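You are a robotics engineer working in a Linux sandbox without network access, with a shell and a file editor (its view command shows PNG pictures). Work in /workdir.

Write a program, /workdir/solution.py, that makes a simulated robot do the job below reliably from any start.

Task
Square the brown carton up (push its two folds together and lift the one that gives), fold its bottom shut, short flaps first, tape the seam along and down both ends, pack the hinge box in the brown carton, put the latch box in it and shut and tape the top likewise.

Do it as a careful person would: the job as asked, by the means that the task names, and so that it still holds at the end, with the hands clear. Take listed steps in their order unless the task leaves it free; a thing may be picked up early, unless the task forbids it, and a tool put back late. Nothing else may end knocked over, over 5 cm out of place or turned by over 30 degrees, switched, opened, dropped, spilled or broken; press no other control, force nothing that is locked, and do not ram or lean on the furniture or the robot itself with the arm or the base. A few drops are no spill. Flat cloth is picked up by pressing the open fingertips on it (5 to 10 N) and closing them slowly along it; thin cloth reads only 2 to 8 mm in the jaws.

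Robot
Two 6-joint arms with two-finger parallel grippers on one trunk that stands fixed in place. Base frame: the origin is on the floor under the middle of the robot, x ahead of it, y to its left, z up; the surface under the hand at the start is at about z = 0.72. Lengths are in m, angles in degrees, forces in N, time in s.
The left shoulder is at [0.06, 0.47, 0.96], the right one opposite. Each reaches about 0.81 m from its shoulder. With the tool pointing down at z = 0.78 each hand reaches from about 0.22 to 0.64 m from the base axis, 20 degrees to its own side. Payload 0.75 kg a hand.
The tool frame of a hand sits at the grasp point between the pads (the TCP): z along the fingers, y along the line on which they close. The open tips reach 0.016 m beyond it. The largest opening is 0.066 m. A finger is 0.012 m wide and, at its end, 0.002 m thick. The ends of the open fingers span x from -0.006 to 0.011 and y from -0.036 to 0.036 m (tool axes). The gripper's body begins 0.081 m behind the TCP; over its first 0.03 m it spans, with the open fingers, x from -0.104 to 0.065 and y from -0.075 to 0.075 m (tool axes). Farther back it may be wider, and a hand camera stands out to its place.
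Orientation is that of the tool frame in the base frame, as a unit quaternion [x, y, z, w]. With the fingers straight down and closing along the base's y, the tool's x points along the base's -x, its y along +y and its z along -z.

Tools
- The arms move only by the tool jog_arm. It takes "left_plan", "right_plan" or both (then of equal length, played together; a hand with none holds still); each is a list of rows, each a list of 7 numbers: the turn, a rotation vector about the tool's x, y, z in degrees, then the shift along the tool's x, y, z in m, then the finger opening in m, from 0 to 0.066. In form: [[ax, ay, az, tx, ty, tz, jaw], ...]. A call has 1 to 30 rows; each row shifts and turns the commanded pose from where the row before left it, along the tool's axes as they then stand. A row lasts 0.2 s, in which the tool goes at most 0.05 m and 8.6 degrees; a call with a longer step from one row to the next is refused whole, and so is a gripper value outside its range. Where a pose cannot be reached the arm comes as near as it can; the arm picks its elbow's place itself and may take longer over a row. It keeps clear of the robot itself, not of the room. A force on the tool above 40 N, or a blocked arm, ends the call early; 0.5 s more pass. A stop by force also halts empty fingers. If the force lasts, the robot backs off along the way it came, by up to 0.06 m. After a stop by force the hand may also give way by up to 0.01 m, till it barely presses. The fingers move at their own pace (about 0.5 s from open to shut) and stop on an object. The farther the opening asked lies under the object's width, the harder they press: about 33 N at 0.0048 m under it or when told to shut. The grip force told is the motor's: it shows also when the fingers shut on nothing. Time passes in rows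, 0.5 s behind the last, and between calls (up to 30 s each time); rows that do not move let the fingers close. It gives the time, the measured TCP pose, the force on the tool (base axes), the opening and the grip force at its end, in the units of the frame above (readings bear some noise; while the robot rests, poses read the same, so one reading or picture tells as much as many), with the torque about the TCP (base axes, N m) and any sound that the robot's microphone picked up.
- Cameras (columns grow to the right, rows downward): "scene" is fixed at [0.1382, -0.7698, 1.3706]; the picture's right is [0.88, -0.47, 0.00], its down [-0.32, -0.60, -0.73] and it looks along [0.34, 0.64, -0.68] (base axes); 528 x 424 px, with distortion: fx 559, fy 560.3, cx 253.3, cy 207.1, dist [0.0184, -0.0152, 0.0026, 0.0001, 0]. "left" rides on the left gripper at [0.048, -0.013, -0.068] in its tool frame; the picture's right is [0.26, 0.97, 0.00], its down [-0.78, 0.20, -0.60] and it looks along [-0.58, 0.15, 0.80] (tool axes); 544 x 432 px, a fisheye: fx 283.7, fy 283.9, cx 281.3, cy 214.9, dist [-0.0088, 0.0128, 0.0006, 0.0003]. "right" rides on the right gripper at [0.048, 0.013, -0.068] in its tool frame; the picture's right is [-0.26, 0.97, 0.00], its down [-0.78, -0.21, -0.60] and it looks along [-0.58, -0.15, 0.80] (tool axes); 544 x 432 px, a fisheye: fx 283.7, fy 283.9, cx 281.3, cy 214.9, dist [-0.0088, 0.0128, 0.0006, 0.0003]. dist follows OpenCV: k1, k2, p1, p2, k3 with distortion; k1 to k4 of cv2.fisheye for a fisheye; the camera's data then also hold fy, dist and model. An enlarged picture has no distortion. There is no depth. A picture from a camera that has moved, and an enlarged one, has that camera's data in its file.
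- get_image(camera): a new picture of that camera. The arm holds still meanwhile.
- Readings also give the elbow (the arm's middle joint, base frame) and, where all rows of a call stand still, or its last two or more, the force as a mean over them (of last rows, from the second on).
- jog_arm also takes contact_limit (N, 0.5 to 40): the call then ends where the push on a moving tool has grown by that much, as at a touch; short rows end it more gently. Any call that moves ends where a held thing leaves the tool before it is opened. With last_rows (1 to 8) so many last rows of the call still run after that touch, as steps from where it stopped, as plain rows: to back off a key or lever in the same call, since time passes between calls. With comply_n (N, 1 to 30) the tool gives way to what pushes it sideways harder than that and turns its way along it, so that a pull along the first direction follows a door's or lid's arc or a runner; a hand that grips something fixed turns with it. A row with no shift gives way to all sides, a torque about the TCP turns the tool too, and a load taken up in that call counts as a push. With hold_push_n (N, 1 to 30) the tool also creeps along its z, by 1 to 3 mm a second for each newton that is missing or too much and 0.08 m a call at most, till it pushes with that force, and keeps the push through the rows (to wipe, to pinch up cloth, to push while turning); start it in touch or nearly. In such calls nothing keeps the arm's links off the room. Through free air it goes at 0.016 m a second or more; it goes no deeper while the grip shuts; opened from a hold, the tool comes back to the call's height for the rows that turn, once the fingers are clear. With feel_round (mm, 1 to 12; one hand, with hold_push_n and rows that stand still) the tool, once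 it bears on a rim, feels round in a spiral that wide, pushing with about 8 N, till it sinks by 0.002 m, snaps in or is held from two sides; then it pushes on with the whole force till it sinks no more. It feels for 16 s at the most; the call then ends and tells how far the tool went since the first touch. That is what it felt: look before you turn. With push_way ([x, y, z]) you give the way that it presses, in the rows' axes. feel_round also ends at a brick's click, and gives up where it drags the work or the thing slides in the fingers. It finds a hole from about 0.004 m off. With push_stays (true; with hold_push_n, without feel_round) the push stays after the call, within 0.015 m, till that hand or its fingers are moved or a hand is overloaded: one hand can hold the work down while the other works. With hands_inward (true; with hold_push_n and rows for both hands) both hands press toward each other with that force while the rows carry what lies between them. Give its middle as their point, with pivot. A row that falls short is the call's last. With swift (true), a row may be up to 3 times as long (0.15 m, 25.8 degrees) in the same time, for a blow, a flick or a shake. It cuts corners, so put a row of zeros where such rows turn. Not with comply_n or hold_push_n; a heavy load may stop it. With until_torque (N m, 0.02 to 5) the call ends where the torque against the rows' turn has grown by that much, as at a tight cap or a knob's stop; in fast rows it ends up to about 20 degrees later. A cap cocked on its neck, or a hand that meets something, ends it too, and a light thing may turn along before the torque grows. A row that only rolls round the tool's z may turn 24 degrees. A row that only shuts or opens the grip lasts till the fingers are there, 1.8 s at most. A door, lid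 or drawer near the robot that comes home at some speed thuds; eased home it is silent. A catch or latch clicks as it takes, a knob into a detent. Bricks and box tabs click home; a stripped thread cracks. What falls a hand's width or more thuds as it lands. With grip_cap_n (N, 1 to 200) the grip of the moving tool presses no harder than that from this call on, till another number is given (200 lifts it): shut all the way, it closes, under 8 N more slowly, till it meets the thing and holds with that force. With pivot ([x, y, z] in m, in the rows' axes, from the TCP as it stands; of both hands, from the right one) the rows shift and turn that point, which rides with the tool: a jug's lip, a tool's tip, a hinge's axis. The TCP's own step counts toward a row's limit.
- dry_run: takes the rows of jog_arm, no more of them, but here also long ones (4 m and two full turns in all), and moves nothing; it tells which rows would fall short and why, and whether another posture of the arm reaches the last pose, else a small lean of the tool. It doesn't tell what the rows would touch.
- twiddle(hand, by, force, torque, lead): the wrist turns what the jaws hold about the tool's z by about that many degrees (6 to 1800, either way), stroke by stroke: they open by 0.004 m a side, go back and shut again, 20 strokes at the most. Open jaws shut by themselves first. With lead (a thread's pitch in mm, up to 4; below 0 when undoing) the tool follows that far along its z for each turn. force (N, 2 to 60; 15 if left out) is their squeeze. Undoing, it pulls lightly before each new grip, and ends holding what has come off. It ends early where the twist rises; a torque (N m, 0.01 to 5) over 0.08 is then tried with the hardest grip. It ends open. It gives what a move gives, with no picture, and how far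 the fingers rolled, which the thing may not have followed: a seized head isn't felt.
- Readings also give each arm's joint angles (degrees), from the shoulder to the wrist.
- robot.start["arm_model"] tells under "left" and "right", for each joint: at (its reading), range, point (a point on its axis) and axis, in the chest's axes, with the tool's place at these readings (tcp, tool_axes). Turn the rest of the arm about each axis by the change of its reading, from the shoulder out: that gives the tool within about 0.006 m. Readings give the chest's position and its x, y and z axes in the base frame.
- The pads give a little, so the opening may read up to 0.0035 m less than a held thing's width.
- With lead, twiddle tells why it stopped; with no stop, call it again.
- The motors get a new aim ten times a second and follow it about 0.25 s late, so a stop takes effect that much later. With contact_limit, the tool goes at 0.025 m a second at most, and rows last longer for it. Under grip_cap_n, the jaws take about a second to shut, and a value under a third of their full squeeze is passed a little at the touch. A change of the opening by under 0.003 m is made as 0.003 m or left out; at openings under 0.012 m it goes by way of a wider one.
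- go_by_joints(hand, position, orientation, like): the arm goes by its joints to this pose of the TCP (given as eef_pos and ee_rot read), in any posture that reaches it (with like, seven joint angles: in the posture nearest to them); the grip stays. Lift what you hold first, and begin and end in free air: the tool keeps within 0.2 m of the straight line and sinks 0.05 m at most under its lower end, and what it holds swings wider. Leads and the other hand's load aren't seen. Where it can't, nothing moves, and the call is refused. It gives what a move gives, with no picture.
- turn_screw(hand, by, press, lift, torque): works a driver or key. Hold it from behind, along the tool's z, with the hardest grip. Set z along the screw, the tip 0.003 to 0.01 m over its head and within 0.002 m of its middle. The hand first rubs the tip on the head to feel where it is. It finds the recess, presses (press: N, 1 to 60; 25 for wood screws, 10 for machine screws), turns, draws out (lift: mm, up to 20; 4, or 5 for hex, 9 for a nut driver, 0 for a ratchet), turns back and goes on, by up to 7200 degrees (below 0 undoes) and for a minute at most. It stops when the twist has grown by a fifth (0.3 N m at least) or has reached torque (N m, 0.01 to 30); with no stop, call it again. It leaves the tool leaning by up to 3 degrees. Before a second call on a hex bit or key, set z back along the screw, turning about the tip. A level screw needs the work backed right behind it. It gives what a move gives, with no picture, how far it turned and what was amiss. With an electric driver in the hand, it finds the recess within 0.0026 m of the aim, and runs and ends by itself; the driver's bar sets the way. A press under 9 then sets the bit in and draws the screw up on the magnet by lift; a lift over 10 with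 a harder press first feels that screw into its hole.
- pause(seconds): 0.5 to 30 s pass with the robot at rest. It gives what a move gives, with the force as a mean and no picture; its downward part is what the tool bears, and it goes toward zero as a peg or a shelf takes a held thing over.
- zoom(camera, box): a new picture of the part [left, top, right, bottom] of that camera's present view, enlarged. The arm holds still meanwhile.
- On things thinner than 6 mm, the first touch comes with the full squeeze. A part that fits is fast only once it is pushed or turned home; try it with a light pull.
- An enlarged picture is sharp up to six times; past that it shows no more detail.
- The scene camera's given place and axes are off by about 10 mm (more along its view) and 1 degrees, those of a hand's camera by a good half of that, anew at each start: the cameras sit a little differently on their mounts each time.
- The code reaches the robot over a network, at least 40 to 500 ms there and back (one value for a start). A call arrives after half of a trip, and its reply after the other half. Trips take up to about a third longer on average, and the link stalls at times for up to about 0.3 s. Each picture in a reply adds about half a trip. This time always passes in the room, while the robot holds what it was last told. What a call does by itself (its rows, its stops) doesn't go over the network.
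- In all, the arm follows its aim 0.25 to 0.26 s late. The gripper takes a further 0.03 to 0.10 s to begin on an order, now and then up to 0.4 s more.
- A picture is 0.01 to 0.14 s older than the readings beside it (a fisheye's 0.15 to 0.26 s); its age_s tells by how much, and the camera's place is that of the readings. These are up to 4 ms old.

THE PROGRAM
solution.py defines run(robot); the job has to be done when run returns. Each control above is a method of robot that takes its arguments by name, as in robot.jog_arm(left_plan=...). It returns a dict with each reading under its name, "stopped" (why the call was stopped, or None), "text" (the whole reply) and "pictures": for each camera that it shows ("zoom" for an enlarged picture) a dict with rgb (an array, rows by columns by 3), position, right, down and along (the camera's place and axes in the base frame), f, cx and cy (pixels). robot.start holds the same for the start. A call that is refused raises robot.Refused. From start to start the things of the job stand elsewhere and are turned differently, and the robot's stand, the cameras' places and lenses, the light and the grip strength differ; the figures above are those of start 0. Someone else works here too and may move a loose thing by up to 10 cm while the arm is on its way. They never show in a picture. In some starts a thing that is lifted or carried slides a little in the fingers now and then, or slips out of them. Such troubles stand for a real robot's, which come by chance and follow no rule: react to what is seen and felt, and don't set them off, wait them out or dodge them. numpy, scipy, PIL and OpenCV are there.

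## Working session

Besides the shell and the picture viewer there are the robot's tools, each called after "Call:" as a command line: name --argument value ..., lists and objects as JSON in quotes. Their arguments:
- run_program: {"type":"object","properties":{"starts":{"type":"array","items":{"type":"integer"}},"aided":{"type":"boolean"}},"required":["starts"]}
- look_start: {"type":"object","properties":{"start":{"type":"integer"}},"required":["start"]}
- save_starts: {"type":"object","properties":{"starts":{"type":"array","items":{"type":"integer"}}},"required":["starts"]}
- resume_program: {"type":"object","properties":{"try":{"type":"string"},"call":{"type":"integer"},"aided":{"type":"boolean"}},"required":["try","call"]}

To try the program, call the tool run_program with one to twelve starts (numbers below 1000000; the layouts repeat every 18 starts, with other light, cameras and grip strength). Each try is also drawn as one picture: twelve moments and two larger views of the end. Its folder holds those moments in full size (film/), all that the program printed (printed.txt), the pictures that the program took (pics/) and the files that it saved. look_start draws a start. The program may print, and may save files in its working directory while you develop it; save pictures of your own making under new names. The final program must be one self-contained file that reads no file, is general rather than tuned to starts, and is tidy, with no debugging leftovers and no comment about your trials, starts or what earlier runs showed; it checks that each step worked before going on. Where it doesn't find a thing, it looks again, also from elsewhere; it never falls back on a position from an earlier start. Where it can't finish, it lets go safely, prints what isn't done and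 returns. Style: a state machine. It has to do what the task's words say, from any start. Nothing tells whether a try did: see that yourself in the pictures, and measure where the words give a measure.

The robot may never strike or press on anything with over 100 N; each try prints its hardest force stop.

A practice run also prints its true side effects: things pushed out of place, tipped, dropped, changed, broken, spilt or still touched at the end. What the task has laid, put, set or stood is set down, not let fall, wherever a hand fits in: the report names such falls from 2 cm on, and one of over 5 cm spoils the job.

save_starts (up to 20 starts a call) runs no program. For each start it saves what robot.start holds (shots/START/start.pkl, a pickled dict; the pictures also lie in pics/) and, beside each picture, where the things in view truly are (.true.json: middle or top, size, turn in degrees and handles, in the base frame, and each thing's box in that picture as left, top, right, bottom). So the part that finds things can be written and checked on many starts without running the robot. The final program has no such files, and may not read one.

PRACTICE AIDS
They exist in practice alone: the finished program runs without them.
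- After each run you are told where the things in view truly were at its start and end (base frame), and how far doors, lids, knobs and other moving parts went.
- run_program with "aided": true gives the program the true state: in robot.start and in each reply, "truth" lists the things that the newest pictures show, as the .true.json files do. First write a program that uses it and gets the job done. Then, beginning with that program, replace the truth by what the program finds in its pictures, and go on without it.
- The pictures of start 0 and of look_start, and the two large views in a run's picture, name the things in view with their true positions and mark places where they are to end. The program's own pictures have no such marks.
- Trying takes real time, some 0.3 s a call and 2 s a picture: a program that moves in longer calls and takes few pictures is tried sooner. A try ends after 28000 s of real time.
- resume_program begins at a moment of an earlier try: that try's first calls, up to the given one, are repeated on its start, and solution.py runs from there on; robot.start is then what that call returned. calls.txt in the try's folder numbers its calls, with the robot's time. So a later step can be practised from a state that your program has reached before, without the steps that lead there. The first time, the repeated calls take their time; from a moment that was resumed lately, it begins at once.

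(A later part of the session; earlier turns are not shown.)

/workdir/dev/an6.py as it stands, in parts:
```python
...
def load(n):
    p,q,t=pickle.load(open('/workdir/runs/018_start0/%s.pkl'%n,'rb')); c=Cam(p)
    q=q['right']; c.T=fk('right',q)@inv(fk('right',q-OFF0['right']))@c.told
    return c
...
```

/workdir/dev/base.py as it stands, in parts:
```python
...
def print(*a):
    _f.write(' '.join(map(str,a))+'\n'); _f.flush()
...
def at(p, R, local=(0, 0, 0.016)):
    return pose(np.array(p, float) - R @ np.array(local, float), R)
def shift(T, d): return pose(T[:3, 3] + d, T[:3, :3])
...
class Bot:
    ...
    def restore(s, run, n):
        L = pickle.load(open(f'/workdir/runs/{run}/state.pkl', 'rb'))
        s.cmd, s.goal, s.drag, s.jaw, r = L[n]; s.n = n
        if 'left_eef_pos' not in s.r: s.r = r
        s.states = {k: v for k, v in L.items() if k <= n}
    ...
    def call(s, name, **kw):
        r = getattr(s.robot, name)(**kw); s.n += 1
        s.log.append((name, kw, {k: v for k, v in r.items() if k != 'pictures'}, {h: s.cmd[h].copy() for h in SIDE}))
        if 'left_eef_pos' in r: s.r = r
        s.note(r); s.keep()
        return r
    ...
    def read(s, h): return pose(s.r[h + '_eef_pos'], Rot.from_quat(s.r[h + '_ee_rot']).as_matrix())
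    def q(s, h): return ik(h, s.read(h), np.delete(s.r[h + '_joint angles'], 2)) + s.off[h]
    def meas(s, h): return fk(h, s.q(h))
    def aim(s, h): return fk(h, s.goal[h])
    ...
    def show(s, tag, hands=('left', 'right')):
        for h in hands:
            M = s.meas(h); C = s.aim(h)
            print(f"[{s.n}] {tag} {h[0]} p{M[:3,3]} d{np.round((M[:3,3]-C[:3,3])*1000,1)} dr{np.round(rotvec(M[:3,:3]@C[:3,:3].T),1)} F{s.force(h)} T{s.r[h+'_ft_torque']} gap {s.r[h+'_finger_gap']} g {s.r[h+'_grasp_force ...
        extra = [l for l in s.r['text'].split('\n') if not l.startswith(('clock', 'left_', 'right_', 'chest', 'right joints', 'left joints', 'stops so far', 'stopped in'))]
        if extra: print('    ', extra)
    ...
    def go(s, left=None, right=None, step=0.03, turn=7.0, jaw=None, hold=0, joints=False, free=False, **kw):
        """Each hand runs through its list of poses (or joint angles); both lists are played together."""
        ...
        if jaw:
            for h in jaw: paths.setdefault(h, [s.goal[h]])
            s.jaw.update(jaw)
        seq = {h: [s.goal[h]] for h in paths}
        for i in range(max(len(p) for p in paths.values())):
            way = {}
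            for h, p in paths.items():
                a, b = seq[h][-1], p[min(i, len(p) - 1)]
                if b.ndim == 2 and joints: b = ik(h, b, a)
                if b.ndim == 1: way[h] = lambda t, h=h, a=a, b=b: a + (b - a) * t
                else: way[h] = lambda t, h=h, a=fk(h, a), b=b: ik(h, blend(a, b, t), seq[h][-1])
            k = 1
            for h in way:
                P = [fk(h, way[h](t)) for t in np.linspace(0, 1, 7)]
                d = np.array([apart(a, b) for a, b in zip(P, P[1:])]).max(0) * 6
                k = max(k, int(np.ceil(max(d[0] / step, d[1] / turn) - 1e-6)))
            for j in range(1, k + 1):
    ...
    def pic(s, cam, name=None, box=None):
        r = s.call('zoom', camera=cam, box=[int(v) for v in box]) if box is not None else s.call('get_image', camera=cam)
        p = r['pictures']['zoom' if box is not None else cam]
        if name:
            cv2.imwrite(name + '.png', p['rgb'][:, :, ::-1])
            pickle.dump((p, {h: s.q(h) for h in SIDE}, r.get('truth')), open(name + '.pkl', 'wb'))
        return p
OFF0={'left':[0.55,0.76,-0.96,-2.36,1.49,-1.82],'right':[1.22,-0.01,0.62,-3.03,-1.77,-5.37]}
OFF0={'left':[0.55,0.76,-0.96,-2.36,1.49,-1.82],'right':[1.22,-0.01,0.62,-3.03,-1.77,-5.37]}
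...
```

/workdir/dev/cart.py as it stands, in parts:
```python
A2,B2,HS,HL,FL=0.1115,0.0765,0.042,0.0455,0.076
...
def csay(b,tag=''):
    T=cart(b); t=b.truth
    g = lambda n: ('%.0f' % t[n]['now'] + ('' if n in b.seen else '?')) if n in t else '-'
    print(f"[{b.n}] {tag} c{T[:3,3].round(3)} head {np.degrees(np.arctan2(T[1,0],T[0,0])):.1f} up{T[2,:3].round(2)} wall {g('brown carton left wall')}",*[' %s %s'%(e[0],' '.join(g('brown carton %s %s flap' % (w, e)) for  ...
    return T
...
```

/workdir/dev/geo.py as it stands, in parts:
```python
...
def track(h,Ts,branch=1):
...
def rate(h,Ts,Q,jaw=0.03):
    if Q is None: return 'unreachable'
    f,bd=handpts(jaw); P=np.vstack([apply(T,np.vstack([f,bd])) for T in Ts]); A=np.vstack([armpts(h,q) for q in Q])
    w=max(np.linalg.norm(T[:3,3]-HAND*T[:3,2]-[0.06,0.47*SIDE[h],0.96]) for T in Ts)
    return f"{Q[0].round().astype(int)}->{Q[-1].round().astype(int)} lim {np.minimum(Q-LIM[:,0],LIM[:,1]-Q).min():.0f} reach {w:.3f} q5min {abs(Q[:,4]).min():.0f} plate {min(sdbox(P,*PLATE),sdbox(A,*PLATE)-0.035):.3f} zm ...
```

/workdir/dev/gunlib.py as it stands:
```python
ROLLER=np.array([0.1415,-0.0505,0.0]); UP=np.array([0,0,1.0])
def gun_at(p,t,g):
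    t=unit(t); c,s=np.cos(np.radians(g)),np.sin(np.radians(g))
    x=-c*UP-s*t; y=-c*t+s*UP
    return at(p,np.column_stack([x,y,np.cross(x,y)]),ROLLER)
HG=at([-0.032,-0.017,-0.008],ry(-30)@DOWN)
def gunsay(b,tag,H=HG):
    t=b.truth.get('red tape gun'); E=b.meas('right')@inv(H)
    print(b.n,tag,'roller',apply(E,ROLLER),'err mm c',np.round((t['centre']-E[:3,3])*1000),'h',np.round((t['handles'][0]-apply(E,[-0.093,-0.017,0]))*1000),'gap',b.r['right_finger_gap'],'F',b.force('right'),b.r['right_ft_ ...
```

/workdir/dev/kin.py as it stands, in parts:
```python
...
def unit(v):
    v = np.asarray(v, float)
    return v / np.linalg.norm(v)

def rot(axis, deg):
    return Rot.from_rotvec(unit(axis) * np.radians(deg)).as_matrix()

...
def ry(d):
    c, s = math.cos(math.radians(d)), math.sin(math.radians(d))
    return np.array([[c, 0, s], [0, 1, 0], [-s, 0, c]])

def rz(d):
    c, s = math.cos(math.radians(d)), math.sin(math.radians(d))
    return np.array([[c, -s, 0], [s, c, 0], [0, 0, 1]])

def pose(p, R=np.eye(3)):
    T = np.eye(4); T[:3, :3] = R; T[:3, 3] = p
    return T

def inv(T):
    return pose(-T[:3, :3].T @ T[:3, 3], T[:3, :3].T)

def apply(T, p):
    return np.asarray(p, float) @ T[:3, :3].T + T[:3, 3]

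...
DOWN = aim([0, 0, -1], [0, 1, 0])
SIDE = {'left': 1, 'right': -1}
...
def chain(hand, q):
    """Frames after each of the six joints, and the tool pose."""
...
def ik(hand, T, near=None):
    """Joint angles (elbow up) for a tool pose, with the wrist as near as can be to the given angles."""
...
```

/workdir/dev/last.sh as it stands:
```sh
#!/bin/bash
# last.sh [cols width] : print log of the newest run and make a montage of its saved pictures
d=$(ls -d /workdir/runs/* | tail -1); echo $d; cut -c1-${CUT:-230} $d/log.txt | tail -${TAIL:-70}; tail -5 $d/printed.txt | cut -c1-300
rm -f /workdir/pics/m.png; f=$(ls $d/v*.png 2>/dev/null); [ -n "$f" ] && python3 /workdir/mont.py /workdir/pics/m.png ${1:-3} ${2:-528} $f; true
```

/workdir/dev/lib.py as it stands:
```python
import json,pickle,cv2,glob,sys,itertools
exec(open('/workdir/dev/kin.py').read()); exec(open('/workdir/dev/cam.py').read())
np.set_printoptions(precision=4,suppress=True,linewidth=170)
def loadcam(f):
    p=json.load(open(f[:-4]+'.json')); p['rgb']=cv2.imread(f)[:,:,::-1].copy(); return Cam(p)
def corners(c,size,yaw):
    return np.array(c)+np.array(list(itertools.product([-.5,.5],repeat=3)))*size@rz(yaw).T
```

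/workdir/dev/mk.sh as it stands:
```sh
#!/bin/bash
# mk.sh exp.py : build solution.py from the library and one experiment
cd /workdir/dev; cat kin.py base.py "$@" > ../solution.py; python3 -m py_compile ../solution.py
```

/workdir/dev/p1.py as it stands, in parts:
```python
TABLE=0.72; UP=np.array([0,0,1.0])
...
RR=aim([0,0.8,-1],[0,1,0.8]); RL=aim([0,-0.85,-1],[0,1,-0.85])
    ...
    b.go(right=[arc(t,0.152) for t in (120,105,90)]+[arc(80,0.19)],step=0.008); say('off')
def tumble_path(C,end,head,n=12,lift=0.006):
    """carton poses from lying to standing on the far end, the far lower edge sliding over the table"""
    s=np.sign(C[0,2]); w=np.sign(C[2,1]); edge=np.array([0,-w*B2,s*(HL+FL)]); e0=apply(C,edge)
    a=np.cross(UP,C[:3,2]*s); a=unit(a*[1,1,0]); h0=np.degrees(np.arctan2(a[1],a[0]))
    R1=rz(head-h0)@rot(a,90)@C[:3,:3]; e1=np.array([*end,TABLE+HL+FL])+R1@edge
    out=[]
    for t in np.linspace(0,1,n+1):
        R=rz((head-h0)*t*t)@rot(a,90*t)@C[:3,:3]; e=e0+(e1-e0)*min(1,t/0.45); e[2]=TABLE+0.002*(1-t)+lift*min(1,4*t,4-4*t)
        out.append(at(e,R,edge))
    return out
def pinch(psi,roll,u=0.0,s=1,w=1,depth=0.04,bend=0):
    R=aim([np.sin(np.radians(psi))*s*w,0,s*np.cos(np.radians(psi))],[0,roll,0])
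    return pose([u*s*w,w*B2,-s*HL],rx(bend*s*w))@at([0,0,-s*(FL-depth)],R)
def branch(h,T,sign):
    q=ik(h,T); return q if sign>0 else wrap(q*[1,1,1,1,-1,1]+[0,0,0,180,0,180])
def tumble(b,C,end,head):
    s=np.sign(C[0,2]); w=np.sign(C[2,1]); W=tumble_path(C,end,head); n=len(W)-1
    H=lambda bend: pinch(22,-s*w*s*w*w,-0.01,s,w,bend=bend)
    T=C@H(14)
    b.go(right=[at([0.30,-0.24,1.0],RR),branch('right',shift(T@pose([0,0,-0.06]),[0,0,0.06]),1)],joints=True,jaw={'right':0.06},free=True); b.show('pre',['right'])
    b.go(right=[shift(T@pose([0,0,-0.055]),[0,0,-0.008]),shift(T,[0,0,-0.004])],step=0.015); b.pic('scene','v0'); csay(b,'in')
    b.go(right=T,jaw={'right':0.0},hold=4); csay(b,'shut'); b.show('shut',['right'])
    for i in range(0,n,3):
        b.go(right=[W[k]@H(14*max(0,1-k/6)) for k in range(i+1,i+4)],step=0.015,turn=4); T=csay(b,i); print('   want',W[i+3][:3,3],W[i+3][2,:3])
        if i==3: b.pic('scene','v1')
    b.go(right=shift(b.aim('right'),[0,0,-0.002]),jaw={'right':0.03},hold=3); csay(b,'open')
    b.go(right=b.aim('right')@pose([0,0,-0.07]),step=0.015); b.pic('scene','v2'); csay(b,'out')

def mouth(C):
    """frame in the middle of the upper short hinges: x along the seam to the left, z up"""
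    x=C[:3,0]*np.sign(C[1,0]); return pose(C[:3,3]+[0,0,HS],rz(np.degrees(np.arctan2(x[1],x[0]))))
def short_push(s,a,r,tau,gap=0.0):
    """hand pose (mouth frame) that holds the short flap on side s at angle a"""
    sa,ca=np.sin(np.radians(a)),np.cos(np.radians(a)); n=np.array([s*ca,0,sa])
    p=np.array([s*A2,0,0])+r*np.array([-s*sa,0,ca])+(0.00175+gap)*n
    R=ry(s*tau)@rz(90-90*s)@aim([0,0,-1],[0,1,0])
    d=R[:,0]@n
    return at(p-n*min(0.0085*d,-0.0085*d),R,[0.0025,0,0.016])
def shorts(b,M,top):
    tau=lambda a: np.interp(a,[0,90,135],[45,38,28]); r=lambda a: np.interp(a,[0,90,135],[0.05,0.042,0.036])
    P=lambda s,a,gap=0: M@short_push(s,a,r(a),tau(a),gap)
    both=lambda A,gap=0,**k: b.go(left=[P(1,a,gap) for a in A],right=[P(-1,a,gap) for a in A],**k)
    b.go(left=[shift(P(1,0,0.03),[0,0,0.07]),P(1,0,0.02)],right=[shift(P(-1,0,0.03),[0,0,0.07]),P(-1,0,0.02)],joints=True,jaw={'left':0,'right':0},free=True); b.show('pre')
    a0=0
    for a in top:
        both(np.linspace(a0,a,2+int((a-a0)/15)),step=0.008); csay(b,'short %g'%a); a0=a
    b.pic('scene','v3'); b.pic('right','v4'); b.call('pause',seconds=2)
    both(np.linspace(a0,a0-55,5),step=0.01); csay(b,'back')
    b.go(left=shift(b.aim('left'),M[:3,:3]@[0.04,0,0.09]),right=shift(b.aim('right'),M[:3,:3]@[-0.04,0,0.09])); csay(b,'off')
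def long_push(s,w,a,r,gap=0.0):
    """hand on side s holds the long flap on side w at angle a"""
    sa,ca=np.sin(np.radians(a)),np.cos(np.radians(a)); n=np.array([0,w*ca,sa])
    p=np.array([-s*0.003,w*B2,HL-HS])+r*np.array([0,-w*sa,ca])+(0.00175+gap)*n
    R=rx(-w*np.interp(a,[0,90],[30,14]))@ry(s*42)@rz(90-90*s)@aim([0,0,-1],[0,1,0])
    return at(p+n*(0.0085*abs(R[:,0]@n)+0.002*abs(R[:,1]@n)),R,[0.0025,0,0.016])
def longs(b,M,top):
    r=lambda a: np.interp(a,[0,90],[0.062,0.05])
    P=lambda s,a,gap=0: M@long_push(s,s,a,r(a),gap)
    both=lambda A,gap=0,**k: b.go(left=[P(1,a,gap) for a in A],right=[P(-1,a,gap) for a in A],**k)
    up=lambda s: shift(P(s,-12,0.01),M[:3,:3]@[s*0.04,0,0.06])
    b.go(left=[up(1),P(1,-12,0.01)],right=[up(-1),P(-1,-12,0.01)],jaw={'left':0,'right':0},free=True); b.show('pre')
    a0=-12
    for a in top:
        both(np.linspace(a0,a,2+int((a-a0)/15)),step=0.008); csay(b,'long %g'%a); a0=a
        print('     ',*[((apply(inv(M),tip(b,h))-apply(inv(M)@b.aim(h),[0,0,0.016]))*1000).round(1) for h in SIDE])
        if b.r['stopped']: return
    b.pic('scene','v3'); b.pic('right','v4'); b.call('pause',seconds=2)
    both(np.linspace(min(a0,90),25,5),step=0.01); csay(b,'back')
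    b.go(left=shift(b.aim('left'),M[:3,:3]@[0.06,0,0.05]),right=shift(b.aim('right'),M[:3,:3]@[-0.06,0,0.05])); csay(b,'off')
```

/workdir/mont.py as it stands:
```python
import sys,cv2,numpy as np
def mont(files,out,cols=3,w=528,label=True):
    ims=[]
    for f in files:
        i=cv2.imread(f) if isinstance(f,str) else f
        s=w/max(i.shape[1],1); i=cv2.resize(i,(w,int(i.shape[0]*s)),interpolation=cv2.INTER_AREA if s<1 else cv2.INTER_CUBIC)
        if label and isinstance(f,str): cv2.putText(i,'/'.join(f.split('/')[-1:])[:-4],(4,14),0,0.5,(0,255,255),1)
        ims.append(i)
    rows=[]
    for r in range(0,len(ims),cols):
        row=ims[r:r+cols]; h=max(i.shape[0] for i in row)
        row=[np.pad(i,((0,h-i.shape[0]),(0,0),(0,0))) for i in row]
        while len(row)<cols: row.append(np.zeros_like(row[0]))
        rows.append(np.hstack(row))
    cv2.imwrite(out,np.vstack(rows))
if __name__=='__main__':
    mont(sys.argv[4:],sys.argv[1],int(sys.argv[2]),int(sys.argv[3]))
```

```bash
cd /workdir/dev; python3 - <<'EOF'
s=open('p1.py').read()
a=s.index('def tumble_path'); e=s.index('def pinch')
s=s[:a]+'''def tumble_path(C,end,head,lift=0.018):
    """carton poses and flap leads from lying, through the air, to standing on the far end"""
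    s=np.sign(C[0,2]); a=unit(np.cross(UP,C[:3,2]*s)*[1,1,0]); h0=np.degrees(np.arctan2(a[1],a[0]))
    c0=C[:2,3]; out=[]
    for th,u,z,bend in [(0,0,0,14),(3,0,lift,12)]+[(t,(t/90)**2*0.6,lift,11) for t in range(10,91,10)]+[(90,0.8,lift,10),(90,1,lift,10),(90,1,0.008,7),(90,1,0.001,0)]:
        R=rz((head-h0)*u)@rot(a,th)@C[:3,:3]; t=np.radians(th)
        out.append((pose([*(c0+(np.array(end)-c0)*u),TABLE+(HL+FL)*np.sin(t)+(B2+0.002)*np.cos(t)+z],R),bend))
    return out
'''+s[e:]
a=s.index('def tumble(b'); e=s.index('def mouth')
s=s[:a]+'''def tumble(b,C,end,head):
    s=np.sign(C[0,2]); w=np.sign(C[2,1]); W=tumble_path(C,end,head)
    H=lambda bend: pinch(28,-w,-0.015,s,w,bend=bend)
    T=C@H(14)
    b.go(right=[at([0.30,-0.24,1.0],RR),branch('right',shift(T@pose([0,0,-0.06]),[0,0,0.06]),1)],joints=True,jaw={'right':0.06},free=True); b.show('pre',['right'])
    b.go(right=[shift(T@pose([0,0,-0.055]),[0,0,-0.008]),shift(T,[0,0,-0.004])],step=0.015); csay(b,'in')
    b.go(right=T,jaw={'right':0.0},hold=4); csay(b,'shut'); b.show('shut',['right'])
    for i,j in ((1,3),(3,7),(7,11),(11,13),(13,15)):
        b.go(right=[c@H(bend) for c,bend in W[i:j]],step=0.015 if j<15 else 0.005,turn=4); T=csay(b,i); print('   want',W[j-1][0][:3,3],W[j-1][0][2,:3])
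        if i==3: b.pic('scene','v1')
    b.go(jaw={'right':0.03},hold=3); csay(b,'open')
    b.go(right=shift(b.aim('right'),b.aim('right')[:3,:3]@[0,0,-0.04]+[0,-0.01,0.02]),step=0.015); b.pic('scene','v2'); csay(b,'out')

'''+s[e:]
a=s.index('def shorts(b'); e=s.index('def long_push')
s=s[:a]+'''def shorts(b,M):
    tau=lambda a: np.interp(a,[0,90,120,135,170],[45,42,36,27,15]); r=lambda a: np.interp(a,[0,90,120,145],[0.05,0.04,0.038,0.042])
    P=lambda s,a,gap=0: M@short_push(s,a,r(a),tau(a),gap)
    both=lambda A,gap=0,**k: b.go(left=[P(1,a,gap) for a in A],right=[P(-1,a,gap) for a in A],**k)
    b.go(left=[shift(P(1,0,0.03),[0,0,0.07]),P(1,0,0.02)],right=[shift(P(-1,0,0.03),[0,0,0.07]),P(-1,0,0.02)],joints=True,jaw={'left':0,'right':0},free=True); b.show('pre')
    a0=0
    for a in (90,120,140,165):
        both(np.linspace(a0,a,2+int((a-a0)/15)),step=0.008); csay(b,'short %g'%a); a0=a
        print('     ',*[(apply(inv(M)@T,[-0.006,0,0.016])*1000).round(1) for h in SIDE for T in (b.meas(h),b.aim(h))])
    both(np.linspace(a0-15,80,5),step=0.01,hold=0); csay(b,'back')
    b.go(left=shift(b.aim('left'),M[:3,:3]@[0.04,0,0.09]),right=shift(b.aim('right'),M[:3,:3]@[-0.04,0,0.09])); csay(b,'off')
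'''+s[e:]
s=s.replace("P=lambda s,a,gap=0: M@long_push(s,s,a,r(a),gap)","P=lambda s,a,gap=0: M@long_push(s,-s,a,r(a),gap)")
open('p1.py','w').write(s)
EOF
cat > x2.py <<'EOF'
from geo import *
exec(open('p1.py').read())
C=pose([0.41,-0.029,0.799],np.array([[0,0,1],[1,0,0],[0,1,0]],float))
for psi in (15,22,28,35):
    W=tumble_path(C,(0.35,-0.07),132); H=lambda bend: pinch(psi,-1,-0.015,bend=bend)
    Ts=[shift(C@H(14)@pose([0,0,-0.055]),[0,0,-0.008])]+[c@H(bend) for c,bend in W]; Ts.append(shift(Ts[-1],Ts[-1][:3,:3]@[0,0,-0.04]+[0,-0.01,0.02]))
    print(psi,rate('right',Ts,track('right',Ts,1),0.06))
tau=lambda a: np.interp(a,[0,90,120,135,170],[45,42,36,27,15])
for z in (0.8835,0.811):
  M=pose([0.35,-0.07,z],rz(132))
  for h,s in SIDE.items():
    Ts=[M@short_push(s,a,0.042,tau(a)) for a in range(0,166,15)]; print('short',h,track(h,Ts,1)[::4].round())
    Ts=[M@long_push(s,-s,a,0.055) for a in range(-15,111,15)]; print('long',h,track(h,Ts,1)[::4].round())
EOF
python3 x2.py
```

```text
15 unreachable
22 unreachable
28 unreachable
35 unreachable
short left [[  72.    9.  116.  -54.   21. -111.]
 [  70.   17.  106.  -44.   21. -122.]
 [  68.   23.  101.  -29.   24. -136.]]
long left [[ 44.  25.  90.  54.  31. 149.]
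 [ 53.  25.  90.  33.  23. 168.]
 [ 59.  30.  91.  11.  15. 187.]]
short right [[23. 36. 71. 42. 91. 64.]
 [28. 34. 77. 42. 84. 65.]
 [31. 35. 80. 36. 76. 66.]]
long right [[ 35.   2. 125.  64.  52.  29.]
 [ 36.  14. 109.  56.  57.  44.]
 [ 37.  25. 100.  53.  59.  49.]]
short left [[  72.   18.  119.  -90.   17.  -72.]
 [  70.   26.  109.  -75.   15.  -90.]
 [  68.   32.  103.  -48.   16. -117.]]
long left [[ 44.  32.  94.  72.  26. 129.]
 [ 53.  32.  94.  54.  15. 146.]
 [ 59.  38.  92.  29.   6. 169.]]
short right [[23. 42. 75. 42. 83. 57.]
 [28. 41. 80. 43. 76. 58.]
 [31. 42. 83. 38. 69. 60.]]
long right [[ 35.  13. 129.  76.  47.  11.]
 [ 36.  22. 112.  63.  51.  31.]
 [ 37.  34. 102.  58.  53.  39.]]
```

```bash
cd /workdir/dev; python3 - <<'EOF'
s=open('p1.py').read()
s=s.replace("@ry(s*42)@rz(90-90*s)@aim([0,0,-1],[0,1,0])","@ry(s*42)@rz(90-90*s)@aim([0,0,-1],[0,1,0])@rz(70 if s>0 else 0)")
open('p1.py','w').write(s)
EOF
cat > x2.py <<'EOF'
from geo import *
exec(open('p1.py').read()); exec(open('gunlib.py').read())
C=pose([0.41,-0.029,0.799],np.array([[0,0,1],[1,0,0],[0,1,0]],float))
c0=(0.335,-0.11); hd=130
for psi in (15,22,28,35):
    W=tumble_path(C,c0,hd); H=lambda bend: pinch(psi,-1,-0.015,bend=bend)
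    Ts=[shift(C@H(14)@pose([0,0,-0.055]),[0,0,-0.008])]+[c@H(bend) for c,bend in W]; Ts.append(shift(Ts[-1],Ts[-1][:3,:3]@[0,0,-0.04]+[0,-0.01,0.02]))
    print(psi,rate('right',Ts[:-1],track('right',Ts[:-1],1),0.06),rate('right',Ts,track('right',Ts,1),0.06))
tau=lambda a: np.interp(a,[0,90,120,135,170],[45,42,36,27,15])
HG=at([-0.030,-0.017,-0.010],ry(-45)@DOWN@rz(180)); E=0.11325+0.012
for z in (0.8835,0.811):
  M=pose([*c0,z],rz(hd))
  for h,s in SIDE.items():
    Ts=[M@short_push(s,a,0.042,tau(a)) for a in range(0,166,15)]; print('short',h,rate(h,Ts,track(h,Ts,1)))
    Ts=[M@long_push(s,-s,a,0.055) for a in range(-15,111,15)]; print('long',h,rate(h,Ts,track(h,Ts,1)))
  Ts=[M@gun_at([x,0,z],[1,0,0],g)@HG for x,z,g in ((-E-0.02,-0.04,-35),(-E,-0.04,-35),(-E,0,-20),(-0.11,0.017,0),(-0.05,0.017,10),(0.03,0.017,20),(0.11,0.017,35),(E,0,50),(E,-0.04,56),(E,-0.04,35))]
  print('gun',rate('right',Ts,track('right',Ts,1)))
EOF
python3 x2.py
```

```text
15 unreachable unreachable
22 [  85   26  126 -109   66   68]->[ 40  35  64  22  82 -93] lim 14 reach 0.603 q5min 29 plate 0.009 zmin 0.831 [  85   26  126 -109   66   68]->[ 38  33  57  22  91 -92] lim 14 reach 0.603 q5min 29 plate 0.009 zmin 0.831
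28 [  83   25  131 -119   65   75]->[ 38  36  65  28  82 -97] lim 19 reach 0.594 q5min 20 plate 0.009 zmin 0.829 [  83   25  131 -119   65   75]->[ 35  33  59  28  91 -95] lim 19 reach 0.594 q5min 20 plate 0.009 zmin 0.829
35 [  79   23  137 -132   64   83]->[  36   37   66   35   82 -101] lim 22 reach 0.584 q5min 10 plate 0.009 zmin 0.827 [  79   23  137 -132   64   83]->[ 32  34  60  35  91 -99] lim 22 reach 0.584 q5min 10 plate 0.009 zmin 0.827
short left [  75   14  109  -50   23 -114]->[  69   34   80   -7   50 -157] lim 18 reach 0.502 q5min 23 plate 0.060 zmin 0.843
long left [48 30 82 49 32 85]->[ 62  35  82   7  19 122] lim 35 reach 0.497 q5min 19 plate 0.124 zmin 0.868
short right [18 29 84 41 88 59]->[33 26 94 19 63 74] lim 38 reach 0.489 q5min 63 plate 0.200 zmin 0.843
long right [ 31  -4 133  65  53  26]->[ 33  19 111  54  58  44] lim 45 reach 0.395 q5min 53 plate 0.129 zmin 0.871
gun [ -1  15 104  64  59 -61]->[ 92  28  75 -56  76  52] lim 21 reach 0.568 q5min 38 plate 0.105 zmin 0.935
short left [ 75  22 112 -80  18 -82]->[  69   41   82   -8   41 -155] lim 20 reach 0.494 q5min 16 plate 0.006 zmin 0.771
long left [48 37 86 65 26 67]->[ 62  43  84  13  10 115] lim 27 reach 0.490 q5min 10 plate 0.087 zmin 0.795
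short right [18 36 87 42 80 52]->[33 34 97 21 53 70] lim 34 reach 0.477 q5min 53 plate 0.180 zmin 0.771
long right [ 31   8 138  78  48   6]->[ 33  29 112  61  51  32] lim 40 reach 0.385 q5min 48 plate 0.081 zmin 0.798
gun [ -1  22 109  71  54 -74]->[ 92  33  82 -59  70  61] lim 15 reach 0.561 q5min 24 plate 0.033 zmin 0.863
```

```bash
cd /workdir/dev; sed -i 's/if b.ndim == 2 and joints: b = ik(h, b, a)/if b.ndim == 2 and joints: b = ik(h, b)/' base.py
python3 - <<'EOF'
s=open('p1.py').read()
s=s.replace("pinch(28,-w","pinch(30,-w").replace("b.go(left=[up(1),P(1,-12,0.01)],right=[up(-1),P(-1,-12,0.01)],jaw","b.go(left=[up(1),P(1,-12,0.01)],right=[up(-1),P(-1,-12,0.01)],joints=True,jaw")
s=s.replace("up=lambda s: shift(P(s,-12,0.01),M[:3,:3]@[s*0.04,0,0.06])","up=lambda s: shift(P(s,-12,0.01),M[:3,:3]@[s*0.08,0,0.05])")
s=s.replace("    b.pic('scene','v3'); b.pic('right','v4'); b.call('pause',seconds=2)\n    both(np.linspace(min","    b.pic('scene','v3')\n    both(np.linspace(min")
open('p1.py','w').write(s)
EOF
cat > x1.py <<'EOF'
def run(robot):
    b=Bot(robot,OFF0); b.restore('033_start0',40); b.pic('scene')
    b.go(left=shift(b.aim('left'),[0,0.0,0.15]))
    tumble(b,csay(b,'lying'),(0.335,-0.11),130)
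    b.go(right=shift(b.aim('right'),[0,-0.1,0.03]))
    b.pic('scene'); shorts(b,mouth(csay(b,'standing'))); b.pic('scene','v4'); 
    longs(b,mouth(csay(b,'standing')),(25,55,85,105)); b.pic('scene','v5'); csay(b)
EOF
./mk.sh cart.py p1.py x1.py
```

```text
(no output)
```

Call:
resume_program --try "033_start0" --call 40 --aided true

```text
start 0: the program ran to its end; ended at 153 s after 31 calls; force stops 1, the hardest at 40 N; side effects: pk carton back bottom is still touched; pk carton front bottom is still touched; picture: runs/040_start0/film.png
truly, at the start (base frame, m): brown carton middle [0.32, -0.135, 0.722], turned -90.0 degrees; hinge box middle [0.394, 0.201, 0.734], turned -170.0 degrees; brown carton inside top [0.28, -0.135, 0.798], turned -90.0 degrees; latch box middle [0.444, 0.1, 0.737], turned 175.0 degrees; brown carton left wall middle [0.32, -0.1, 0.728], turned to 2.0 degrees (shut 90.0, open 0.0); brown carton left top flap middle [0.4, -0.1, 0.728], turned to 0.0 degrees (shut 90.0, open 0.0); brown carton left bottom flap middle [0.24, -0.1, 0.728], turned to 0.0 degrees (shut 90.0, open 0.0); brown carton front top flap middle [0.404, -0.135, 0.722], turned to 0.0 degrees (shut 90.0, open 0.0); brown carton front bottom flap middle [0.236, -0.135, 0.722], turned to 0.0 degrees (shut 90.0, open 0.0); brown carton back wall middle [0.32, -0.285, 0.731], turned to 178.0 degrees (shut 90.0, open 0.0); brown carton back top flap middle [0.404, -0.285, 0.731], turned to 0.0 degrees (shut 90.0, open 0.0); brown carton back bottom flap middle [0.236, -0.285, 0.731], turned to 0.0 degrees (shut 90.0, open 0.0); brown carton right wall middle [0.32, -0.32, 0.724], turned to 2.0 degrees (shut 90.0, open 0.0); brown carton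 right top flap middle [0.4, -0.32, 0.724], turned to -0.0 degrees (shut 90.0, open 0.0); brown carton right bottom flap middle [0.24, -0.32, 0.724], turned to -0.0 degrees (shut 90.0, open 0.0); leaflet middle [0.699, -0.21, 0.853], turned -90.0 degrees
truly, at the end (base frame, m): brown carton middle [0.289, -0.137, 0.841], turned -58.0 degrees; hinge box middle [0.33, 0.357, 0.734], turned -180.0 degrees; brown carton inside top [0.355, -0.095, 0.879], turned -58.0 degrees; latch box middle [0.468, 0.355, 0.737], turned -180.0 degrees; brown carton front bottom flap middle [0.296, -0.132, 0.925], turned to 9.5 degrees (shut 90.0, open 0.0); brown carton back bottom flap middle [0.416, -0.056, 0.922], turned to 7.3 degrees (shut 90.0, open 0.0); brown carton back wall middle [0.419, -0.054, 0.838], turned to 89.7 degrees (shut 90.0, open 0.0); brown carton right bottom flap middle [0.394, -0.158, 0.891], turned to 75.6 degrees (shut 90.0, open 0.0); brown carton left bottom flap middle [0.315, -0.031, 0.894], turned to 71.4 degrees (shut 90.0, open 0.0); brown carton right wall middle [0.414, -0.19, 0.84], turned to 90.3 degrees (shut 90.0, open 0.0); brown carton left wall middle [0.295, -0.001, 0.84], turned to 90.3 degrees (shut 90.0, open 0.0); brown carton front top flap middle [0.286, -0.138, 0.758], turned to -3.0 degrees (shut 90.0, open 0.0); brown carton back top flap middle [0.408, -0.061, 0.756], turned to 16.5 degrees (shut 90.0, open 0.0); brown carton right top flap middle [0.412, -0.19, 0.76], turned to 1.4 degrees (shut 90.0, open 0.0); brown carton left top flap middle [0.293, -0.001, 0.76], turned to -0.5 degrees (shut 90.0, open 0.0); leaflet middle [0.699, -0.21, 0.853], turned -90.0 degrees
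truly, parts that move: brown carton left wall turns from 90 (shut) to 0 (open) degrees: 2 at the start, 2 to 90.3 on the way, 90.3 at the end; brown carton left top flap turns from 90 (shut) to 0 (open) degrees: 0 at the start, -0.5 to 0 on the way, -0.5 at the end; brown carton left bottom flap turns from 90 (shut) to 0 (open) degrees: 0 at the start, 0 to 131.2 on the way, 71.4 at the end; brown carton front top flap turns from 90 (shut) to 0 (open) degrees: 0 at the start, -3.7 to 1.6 on the way, -3 at the end; brown carton front bottom flap turns from 90 (shut) to 0 (open) degrees: 0 at the start, -0.8 to 9.5 on the way, 9.5 at the end; brown carton back wall turns from 90 (shut) to 0 (open) degrees: 178 at the start, 89.7 to 178 on the way, 89.7 at the end; brown carton back top flap turns from 90 (shut) to 0 (open) degrees: 0 at the start, 0 to 16.6 on the way, 16.5 at the end; brown carton back bottom flap turns from 90 (shut) to 0 (open) degrees: 0 at the start, -8.2 to 8.4 on the way, 7.3 at the end
```

```bash
cd /workdir/dev; ./last.sh 3 528
```

```text
/workdir/runs/040_start0
[42] lying c[ 0.41  -0.029  0.799] head 88.7 up[0. 1. 0.] wall 90  b 0 -0 0 0  t 0 -0 - 0 FL [ 1. -1. -7.] FR [ 8.  5. -5.]  
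[44] pre r p[ 0.2627 -0.0828  0.9564] d[-1.5 -3.7 -3.2] dr[-0.9 -0.6 -0.2] F[0.  0.5 3.8] T[0.04, -0.22, -0.23] gap 0.0603 g 0.1 q[  84.   12.  133. -113.   60.   63.] 
[45] in c[ 0.41  -0.029  0.799] head 88.7 up[0. 1. 0.] wall 90  b 0 -0 0 0  t 0 -0 - 0 FL [ 5. -3. -2.] FR [-3. -7.  5.]  
[46] shut c[ 0.409 -0.029  0.801] head 88.4 up[ 0.    1.   -0.04] wall 90  b 0 -0 0 -8  t 0 -0 - 0 FL [ 6. -1. -2.] FR [ 0.  5. -0.]  
[46] shut r p[ 0.3165 -0.0485  0.8897] d[1.3 1.7 2.6] dr[-0.2 -0.6  0.3] F[ 0.1  4.7 -0.2] T[-0.09, -0.15, 0.02] gap 0.0026 g 33.1 q[  75.   28.  124. -126.   60.   74.] 
[47] 1 c[ 0.398 -0.031  0.83 ] head 88.1 up[ 0.01  0.95 -0.31] wall 89  b 0 -0 0 -2  t 0 -0 - 0 FL [ 5. -2. -3.] FR [-1.  0. -9.]  
   want [ 0.409  -0.0297  0.8364] [ 0.0021  0.9848 -0.1734]
[48] 3 c[ 0.38  -0.047  0.881] head 94.6 up[-0.01  0.5  -0.86] wall 88  b 0 -0 0 -1  t 0 -0 - 0 FL [ 5. -2. -2.] FR [-8. -8. -3.]  
   want [ 0.3958 -0.0441  0.8815] [ 0.0013  0.643  -0.7659]
[50] 7 c[ 0.357 -0.081  0.865] head 112.0 up[-0.02 -0.16 -0.99] wall 88  b 0 -0 0 -2  t 0 -0 1 0 FL [ 4. -3. -2.] FR [-18. -12.  -5.]  
   want [ 0.3648 -0.0776  0.8595] [ 0.      0.0002 -1.    ]
[51] 11 c[ 0.327 -0.115  0.864] head 128.3 up[-0.02 -0.15 -0.99] wall 88  b 0 -0 0 -2  t 0 -0 1 0 FL [ 4. -1. -3.] FR [ 8.  5. -4.]  
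   want [ 0.335  -0.11    0.8595] [ 0.      0.0002 -1.    ]
[52] 13 c[ 0.331 -0.112  0.846] head 129.2 up[-0.01 -0.05 -1.  ] wall 88  b 0 -0 0 2  t 0 -0 1 2 FL [ 4. -2. -2.] FR [13.  9.  2.]  
   want [ 0.335  -0.11    0.8425] [ 0.      0.0002 -1.    ]
[53] open c[ 0.328 -0.116  0.841] head 129.0 up[-0. -0. -1.] wall 87  b 0 -0 0 1  t 0 -0 2 1 FL [ 4. -2. -1.] FR [12.  9.  1.]  
[55] out c[ 0.328 -0.116  0.841] head 129.0 up[-0. -0. -1.] wall 87  b 0 -0 0 1  t 0 -0 2 1 FL [ 4. -2. -2.] FR [ 2.  1. -6.]  
[57] standing c[ 0.328 -0.116  0.841] head 129.0 up[-0. -0. -1.] wall 87  b 0 -0 0 1  t 0 -0 2 1 FL [ 4. -1. -2.] FR [13.  6.  1.]  
[59] pre l p[0.2325 0.0039 0.9414] d[ 0.   1.2 -1.5] dr[ 0.6 -0.4  0.3] F[-0.8  0.1  5.6] T[0.2, 0.0, 0.22] gap 0.0 g 26.0 q[  77.   11.  112.  -51.   24. -113.] 
[59] pre r p[ 0.4232 -0.2318  0.9415] d[-0.8  2.4 -1.4] dr[0.7 0.6 0.5] F[0.9 0.9 4. ] T[0.11, 0.26, 0.14] gap 0.0 g 23.6 q[16. 28. 84. 41. 90. 58.] 
[60] short 90 c[ 0.328 -0.116  0.841] head 129.0 up[-0. -0. -1.] wall 87  b 75 78 -0 -0  t 0 -0 2 1 FL [-5. 12.  6.] FR [ 2.  1. 10.]  
      [75.6  3.4  8.5] [77.8  0.   1.8] [-76.5  -0.8   6.8] [-77.8  -0.    1.8]
[61] short 120 c[ 0.329 -0.115  0.841] head 129.0 up[-0. -0. -1.] wall 87  b 102 108 -0 -0  t 0 -0 1 2 FL [-4. 10.  5.] FR [5. 4. 5.]  
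      [77.   1.1 -9.2] [ 80.7   0.  -15.8] [-78.3  -0.6 -13. ] [-80.7  -0.  -15.8]
[62] short 140 c[ 0.328 -0.114  0.841] head 128.3 up[-0. -0. -1.] wall 87  b 110 128 0 -1  t 0 -0 1 2 FL [-2.  7.  7.] FR [11.  3.  4.]  
      [ 77.5   0.6 -16. ] [ 85.1   0.  -28.8] [-86.4  -0.6 -22.2] [-85.1  -0.  -28.8]
[63] short 165 c[ 0.325 -0.113  0.841] head 127.4 up[-0. -0. -1.] wall 86  b 131 142 -0 -1  t 0 -0 0 2 FL [-1.  5.  7.] FR [ 6.  6. 10.]  
      [ 89.5  -0.8 -27.6] [ 98.9   0.  -40.4] [-90.2  -1.  -26.6] [-98.9  -0.  -40.4]
[64] back c[ 0.325 -0.113  0.841] head 126.9 up[-0. -0. -1.] wall 87  b 80 79 -1 -1  t 0 -0 1 1 FL [  4. -14.  -2.] FR [-2. -1. -4.]  
[65] off c[ 0.325 -0.113  0.841] head 126.9 up[-0. -0. -1.] wall 87  b 71 76 -1 -1  t 0 -0 1 1 FL [ 3. -9. -4.] FR [ 1.  0. -6.]  
[66] standing c[ 0.325 -0.113  0.841] head 126.9 up[-0. -0. -1.] wall 87  b 71 76 -1 -1  t 0 -0 1 1 FL [ 3. -9. -4.] FR [ 1.  0. -6.]  
[68] pre l p[ 0.412  -0.0357  0.9487] d[-1.6  0.4 -3.3] dr[ 0.2  0.3 -0.3] F[-7.7 10.3  0.8] T[0.06, 0.25, -0.23] gap 0.0 g 25.6 q[47. 31. 80. 50. 36. 83.] 
[68] pre r p[ 0.2426 -0.1883  0.9525] d[-1.1 -2.1 -0.7] dr[-0.2 -0.1 -0.2] F[ 1.7 -1.6  5. ] T[-0.01, 0.14, 0.22] gap 0.0 g 23.1 q[ 33. -10. 138.  66.  49.  30.] 
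[69] long 25 c[ 0.335 -0.106  0.841] head 125.1 up[ 0. -0. -1.] wall 90  b 71 76 9 8  t 0 -0 -4 6 FL [15.  2.  2.] FR [-16. -17.   9.]  
      [ -4.8 -28.7   2.7] [-0.4  3.3  3.4]
[70] long 55 c[ 0.354 -0.096  0.84 ] head 122.2 up[-0.   -0.02 -1.  ] wall 90  b 71 76 10 7  t -0 1 -3 17 FL [ 6. -3.  1.] FR [3. 2. 5.] stopped in row 7 (right hand): the force on the tool passed  
      [-0.  0.  0.] [-0.  0. -0.]
[71]  c[ 0.354 -0.096  0.84 ] head 122.2 up[-0.   -0.02 -1.  ] wall 90  b 71 76 10 7  t -0 1 -3 16 FL [ 6. -3.  1.] FR [3. 2. 5.] stopped in row 7 (right hand): the force on the tool passed  
```

View /workdir/pics/m.png

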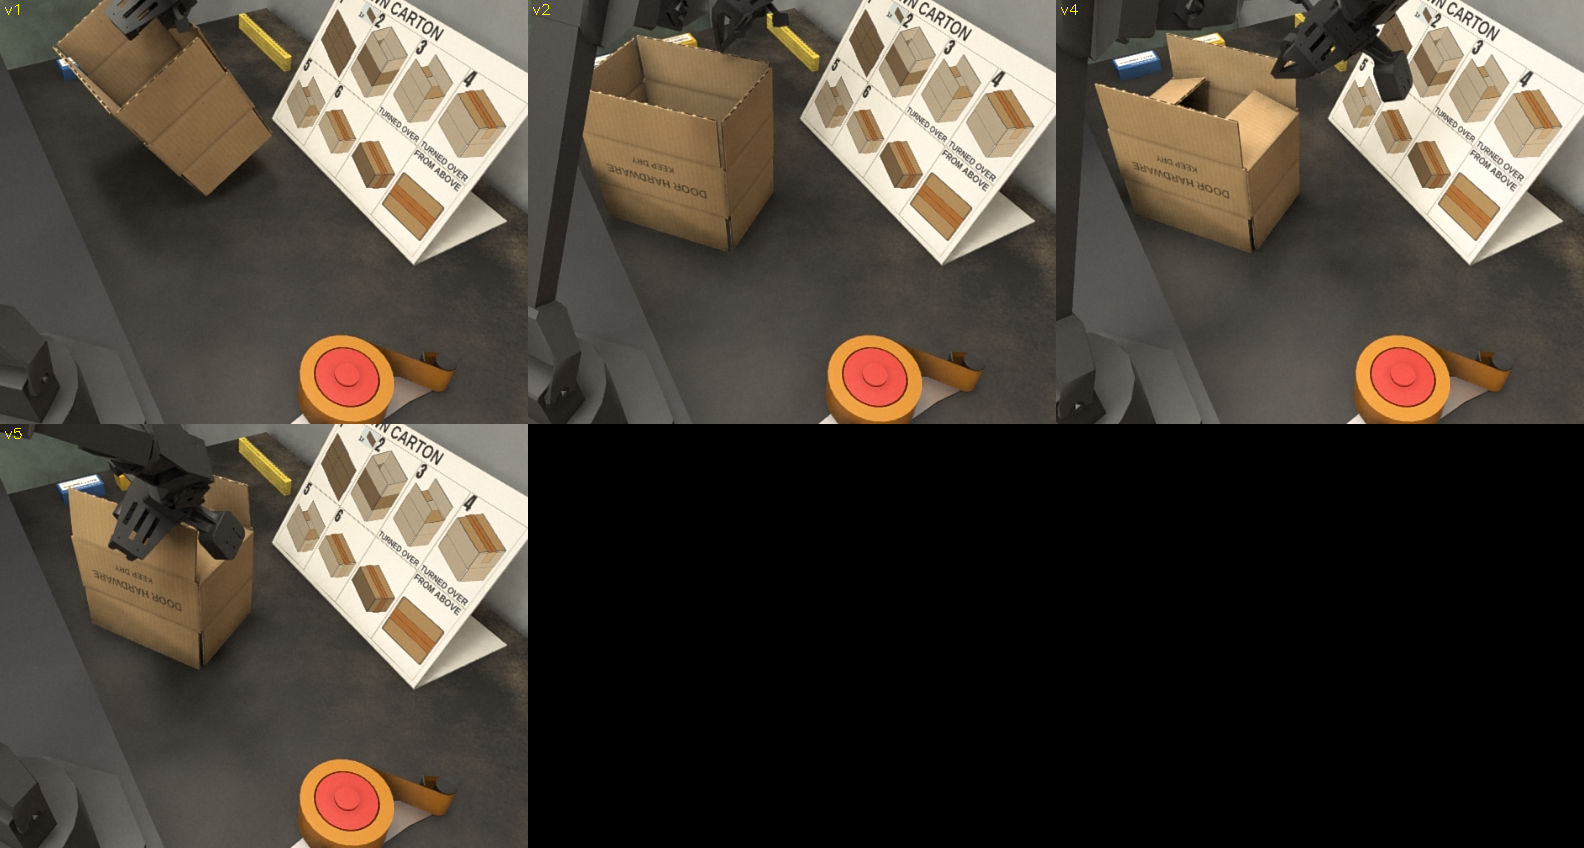

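```bash
cd /workdir/dev; cat > x3.py <<'EOF'
from geo import *
def jac(h,q,local=(0,0,0)):
    F,T=chain(h,q); p=apply(T,local); s=SIDE[h]
    ax=[-s*F[0][:3,2],F[1][:3,1],F[2][:3,1],-s*F[3][:3,0],F[4][:3,1],-s*F[5][:3,0]]
    return np.array([np.r_[np.cross(a,p-f[:3,3]),a] for a,f in zip(ax,F)]).T
D={h:[] for h in SIDE}
for run in ('033','036','037','038','039','040'):
    L=pickle.load(open(f'/workdir/runs/{run}_start0/state.pkl','rb'))
    for n,(cmd,goal,drag,jaw,r) in L.items():
        if r['stopped']: continue
        for h in SIDE:
            M=pose(r[h+'_eef_pos'],Rot.from_quat(r[h+'_ee_rot']).as_matrix()); q=ik(h,M,np.delete(r[h+'_joint angles'],2)); qc=ik(h,cmd[h],q)
            if qc is None or abs(q[4])<15: continue
            t=jac(h,q).T@np.r_[r[h+'_wrist_force'],r[h+'_ft_torque']]
            D[h].append(np.r_[q-qc,t])
for h in SIDE:
    A=np.unique(np.array(D[h]),axis=0); print(h,len(A))
    for j in range(6):
        X=np.c_[A[:,6+j],np.ones(len(A))]; w=np.ones(len(A))
        for i in range(10):
            c=np.linalg.lstsq(X*w[:,None],A[:,j]*w,rcond=None)[0]; e=A[:,j]-X@c; w=1/np.sqrt(1+(e/0.15)**2)
        print(j,'deg/Nm %.3f K %.0f off %.2f res %.2f range tau %.1f..%.1f'%(c[0],57.3/c[0],c[1],np.median(abs(e)),A[:,6+j].min(),A[:,6+j].max()))
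EOF
python3 x3.py
```

```text
left 110
0 deg/Nm 0.211 K 272 off 0.18 res 0.26 range tau -8.2..5.8
1 deg/Nm 0.517 K 111 off 0.45 res 0.30 range tau -6.6..3.1
2 deg/Nm 0.158 K 363 off -0.09 res 0.16 range tau -5.2..4.8
3 deg/Nm -0.034 K -1667 off -0.07 res 0.30 range tau -1.0..0.6
4 deg/Nm 0.166 K 346 off -0.30 res 0.23 range tau -2.4..3.7
5 deg/Nm -2.059 K -28 off 0.11 res 0.27 range tau -0.1..0.2
right 119
0 deg/Nm 0.213 K 269 off 0.03 res 0.24 range tau -13.2..2.6
1 deg/Nm 0.360 K 159 off 0.17 res 0.39 range tau -8.8..4.0
2 deg/Nm 0.239 K 240 off 0.18 res 0.31 range tau -7.6..4.5
3 deg/Nm 0.360 K 159 off -0.07 res 0.23 range tau -1.0..1.6
4 deg/Nm 0.073 K 790 off 0.02 res 0.37 range tau -5.1..4.0
5 deg/Nm 1.081 K 53 off -0.03 res 0.24 range tau -0.8..0.1
```

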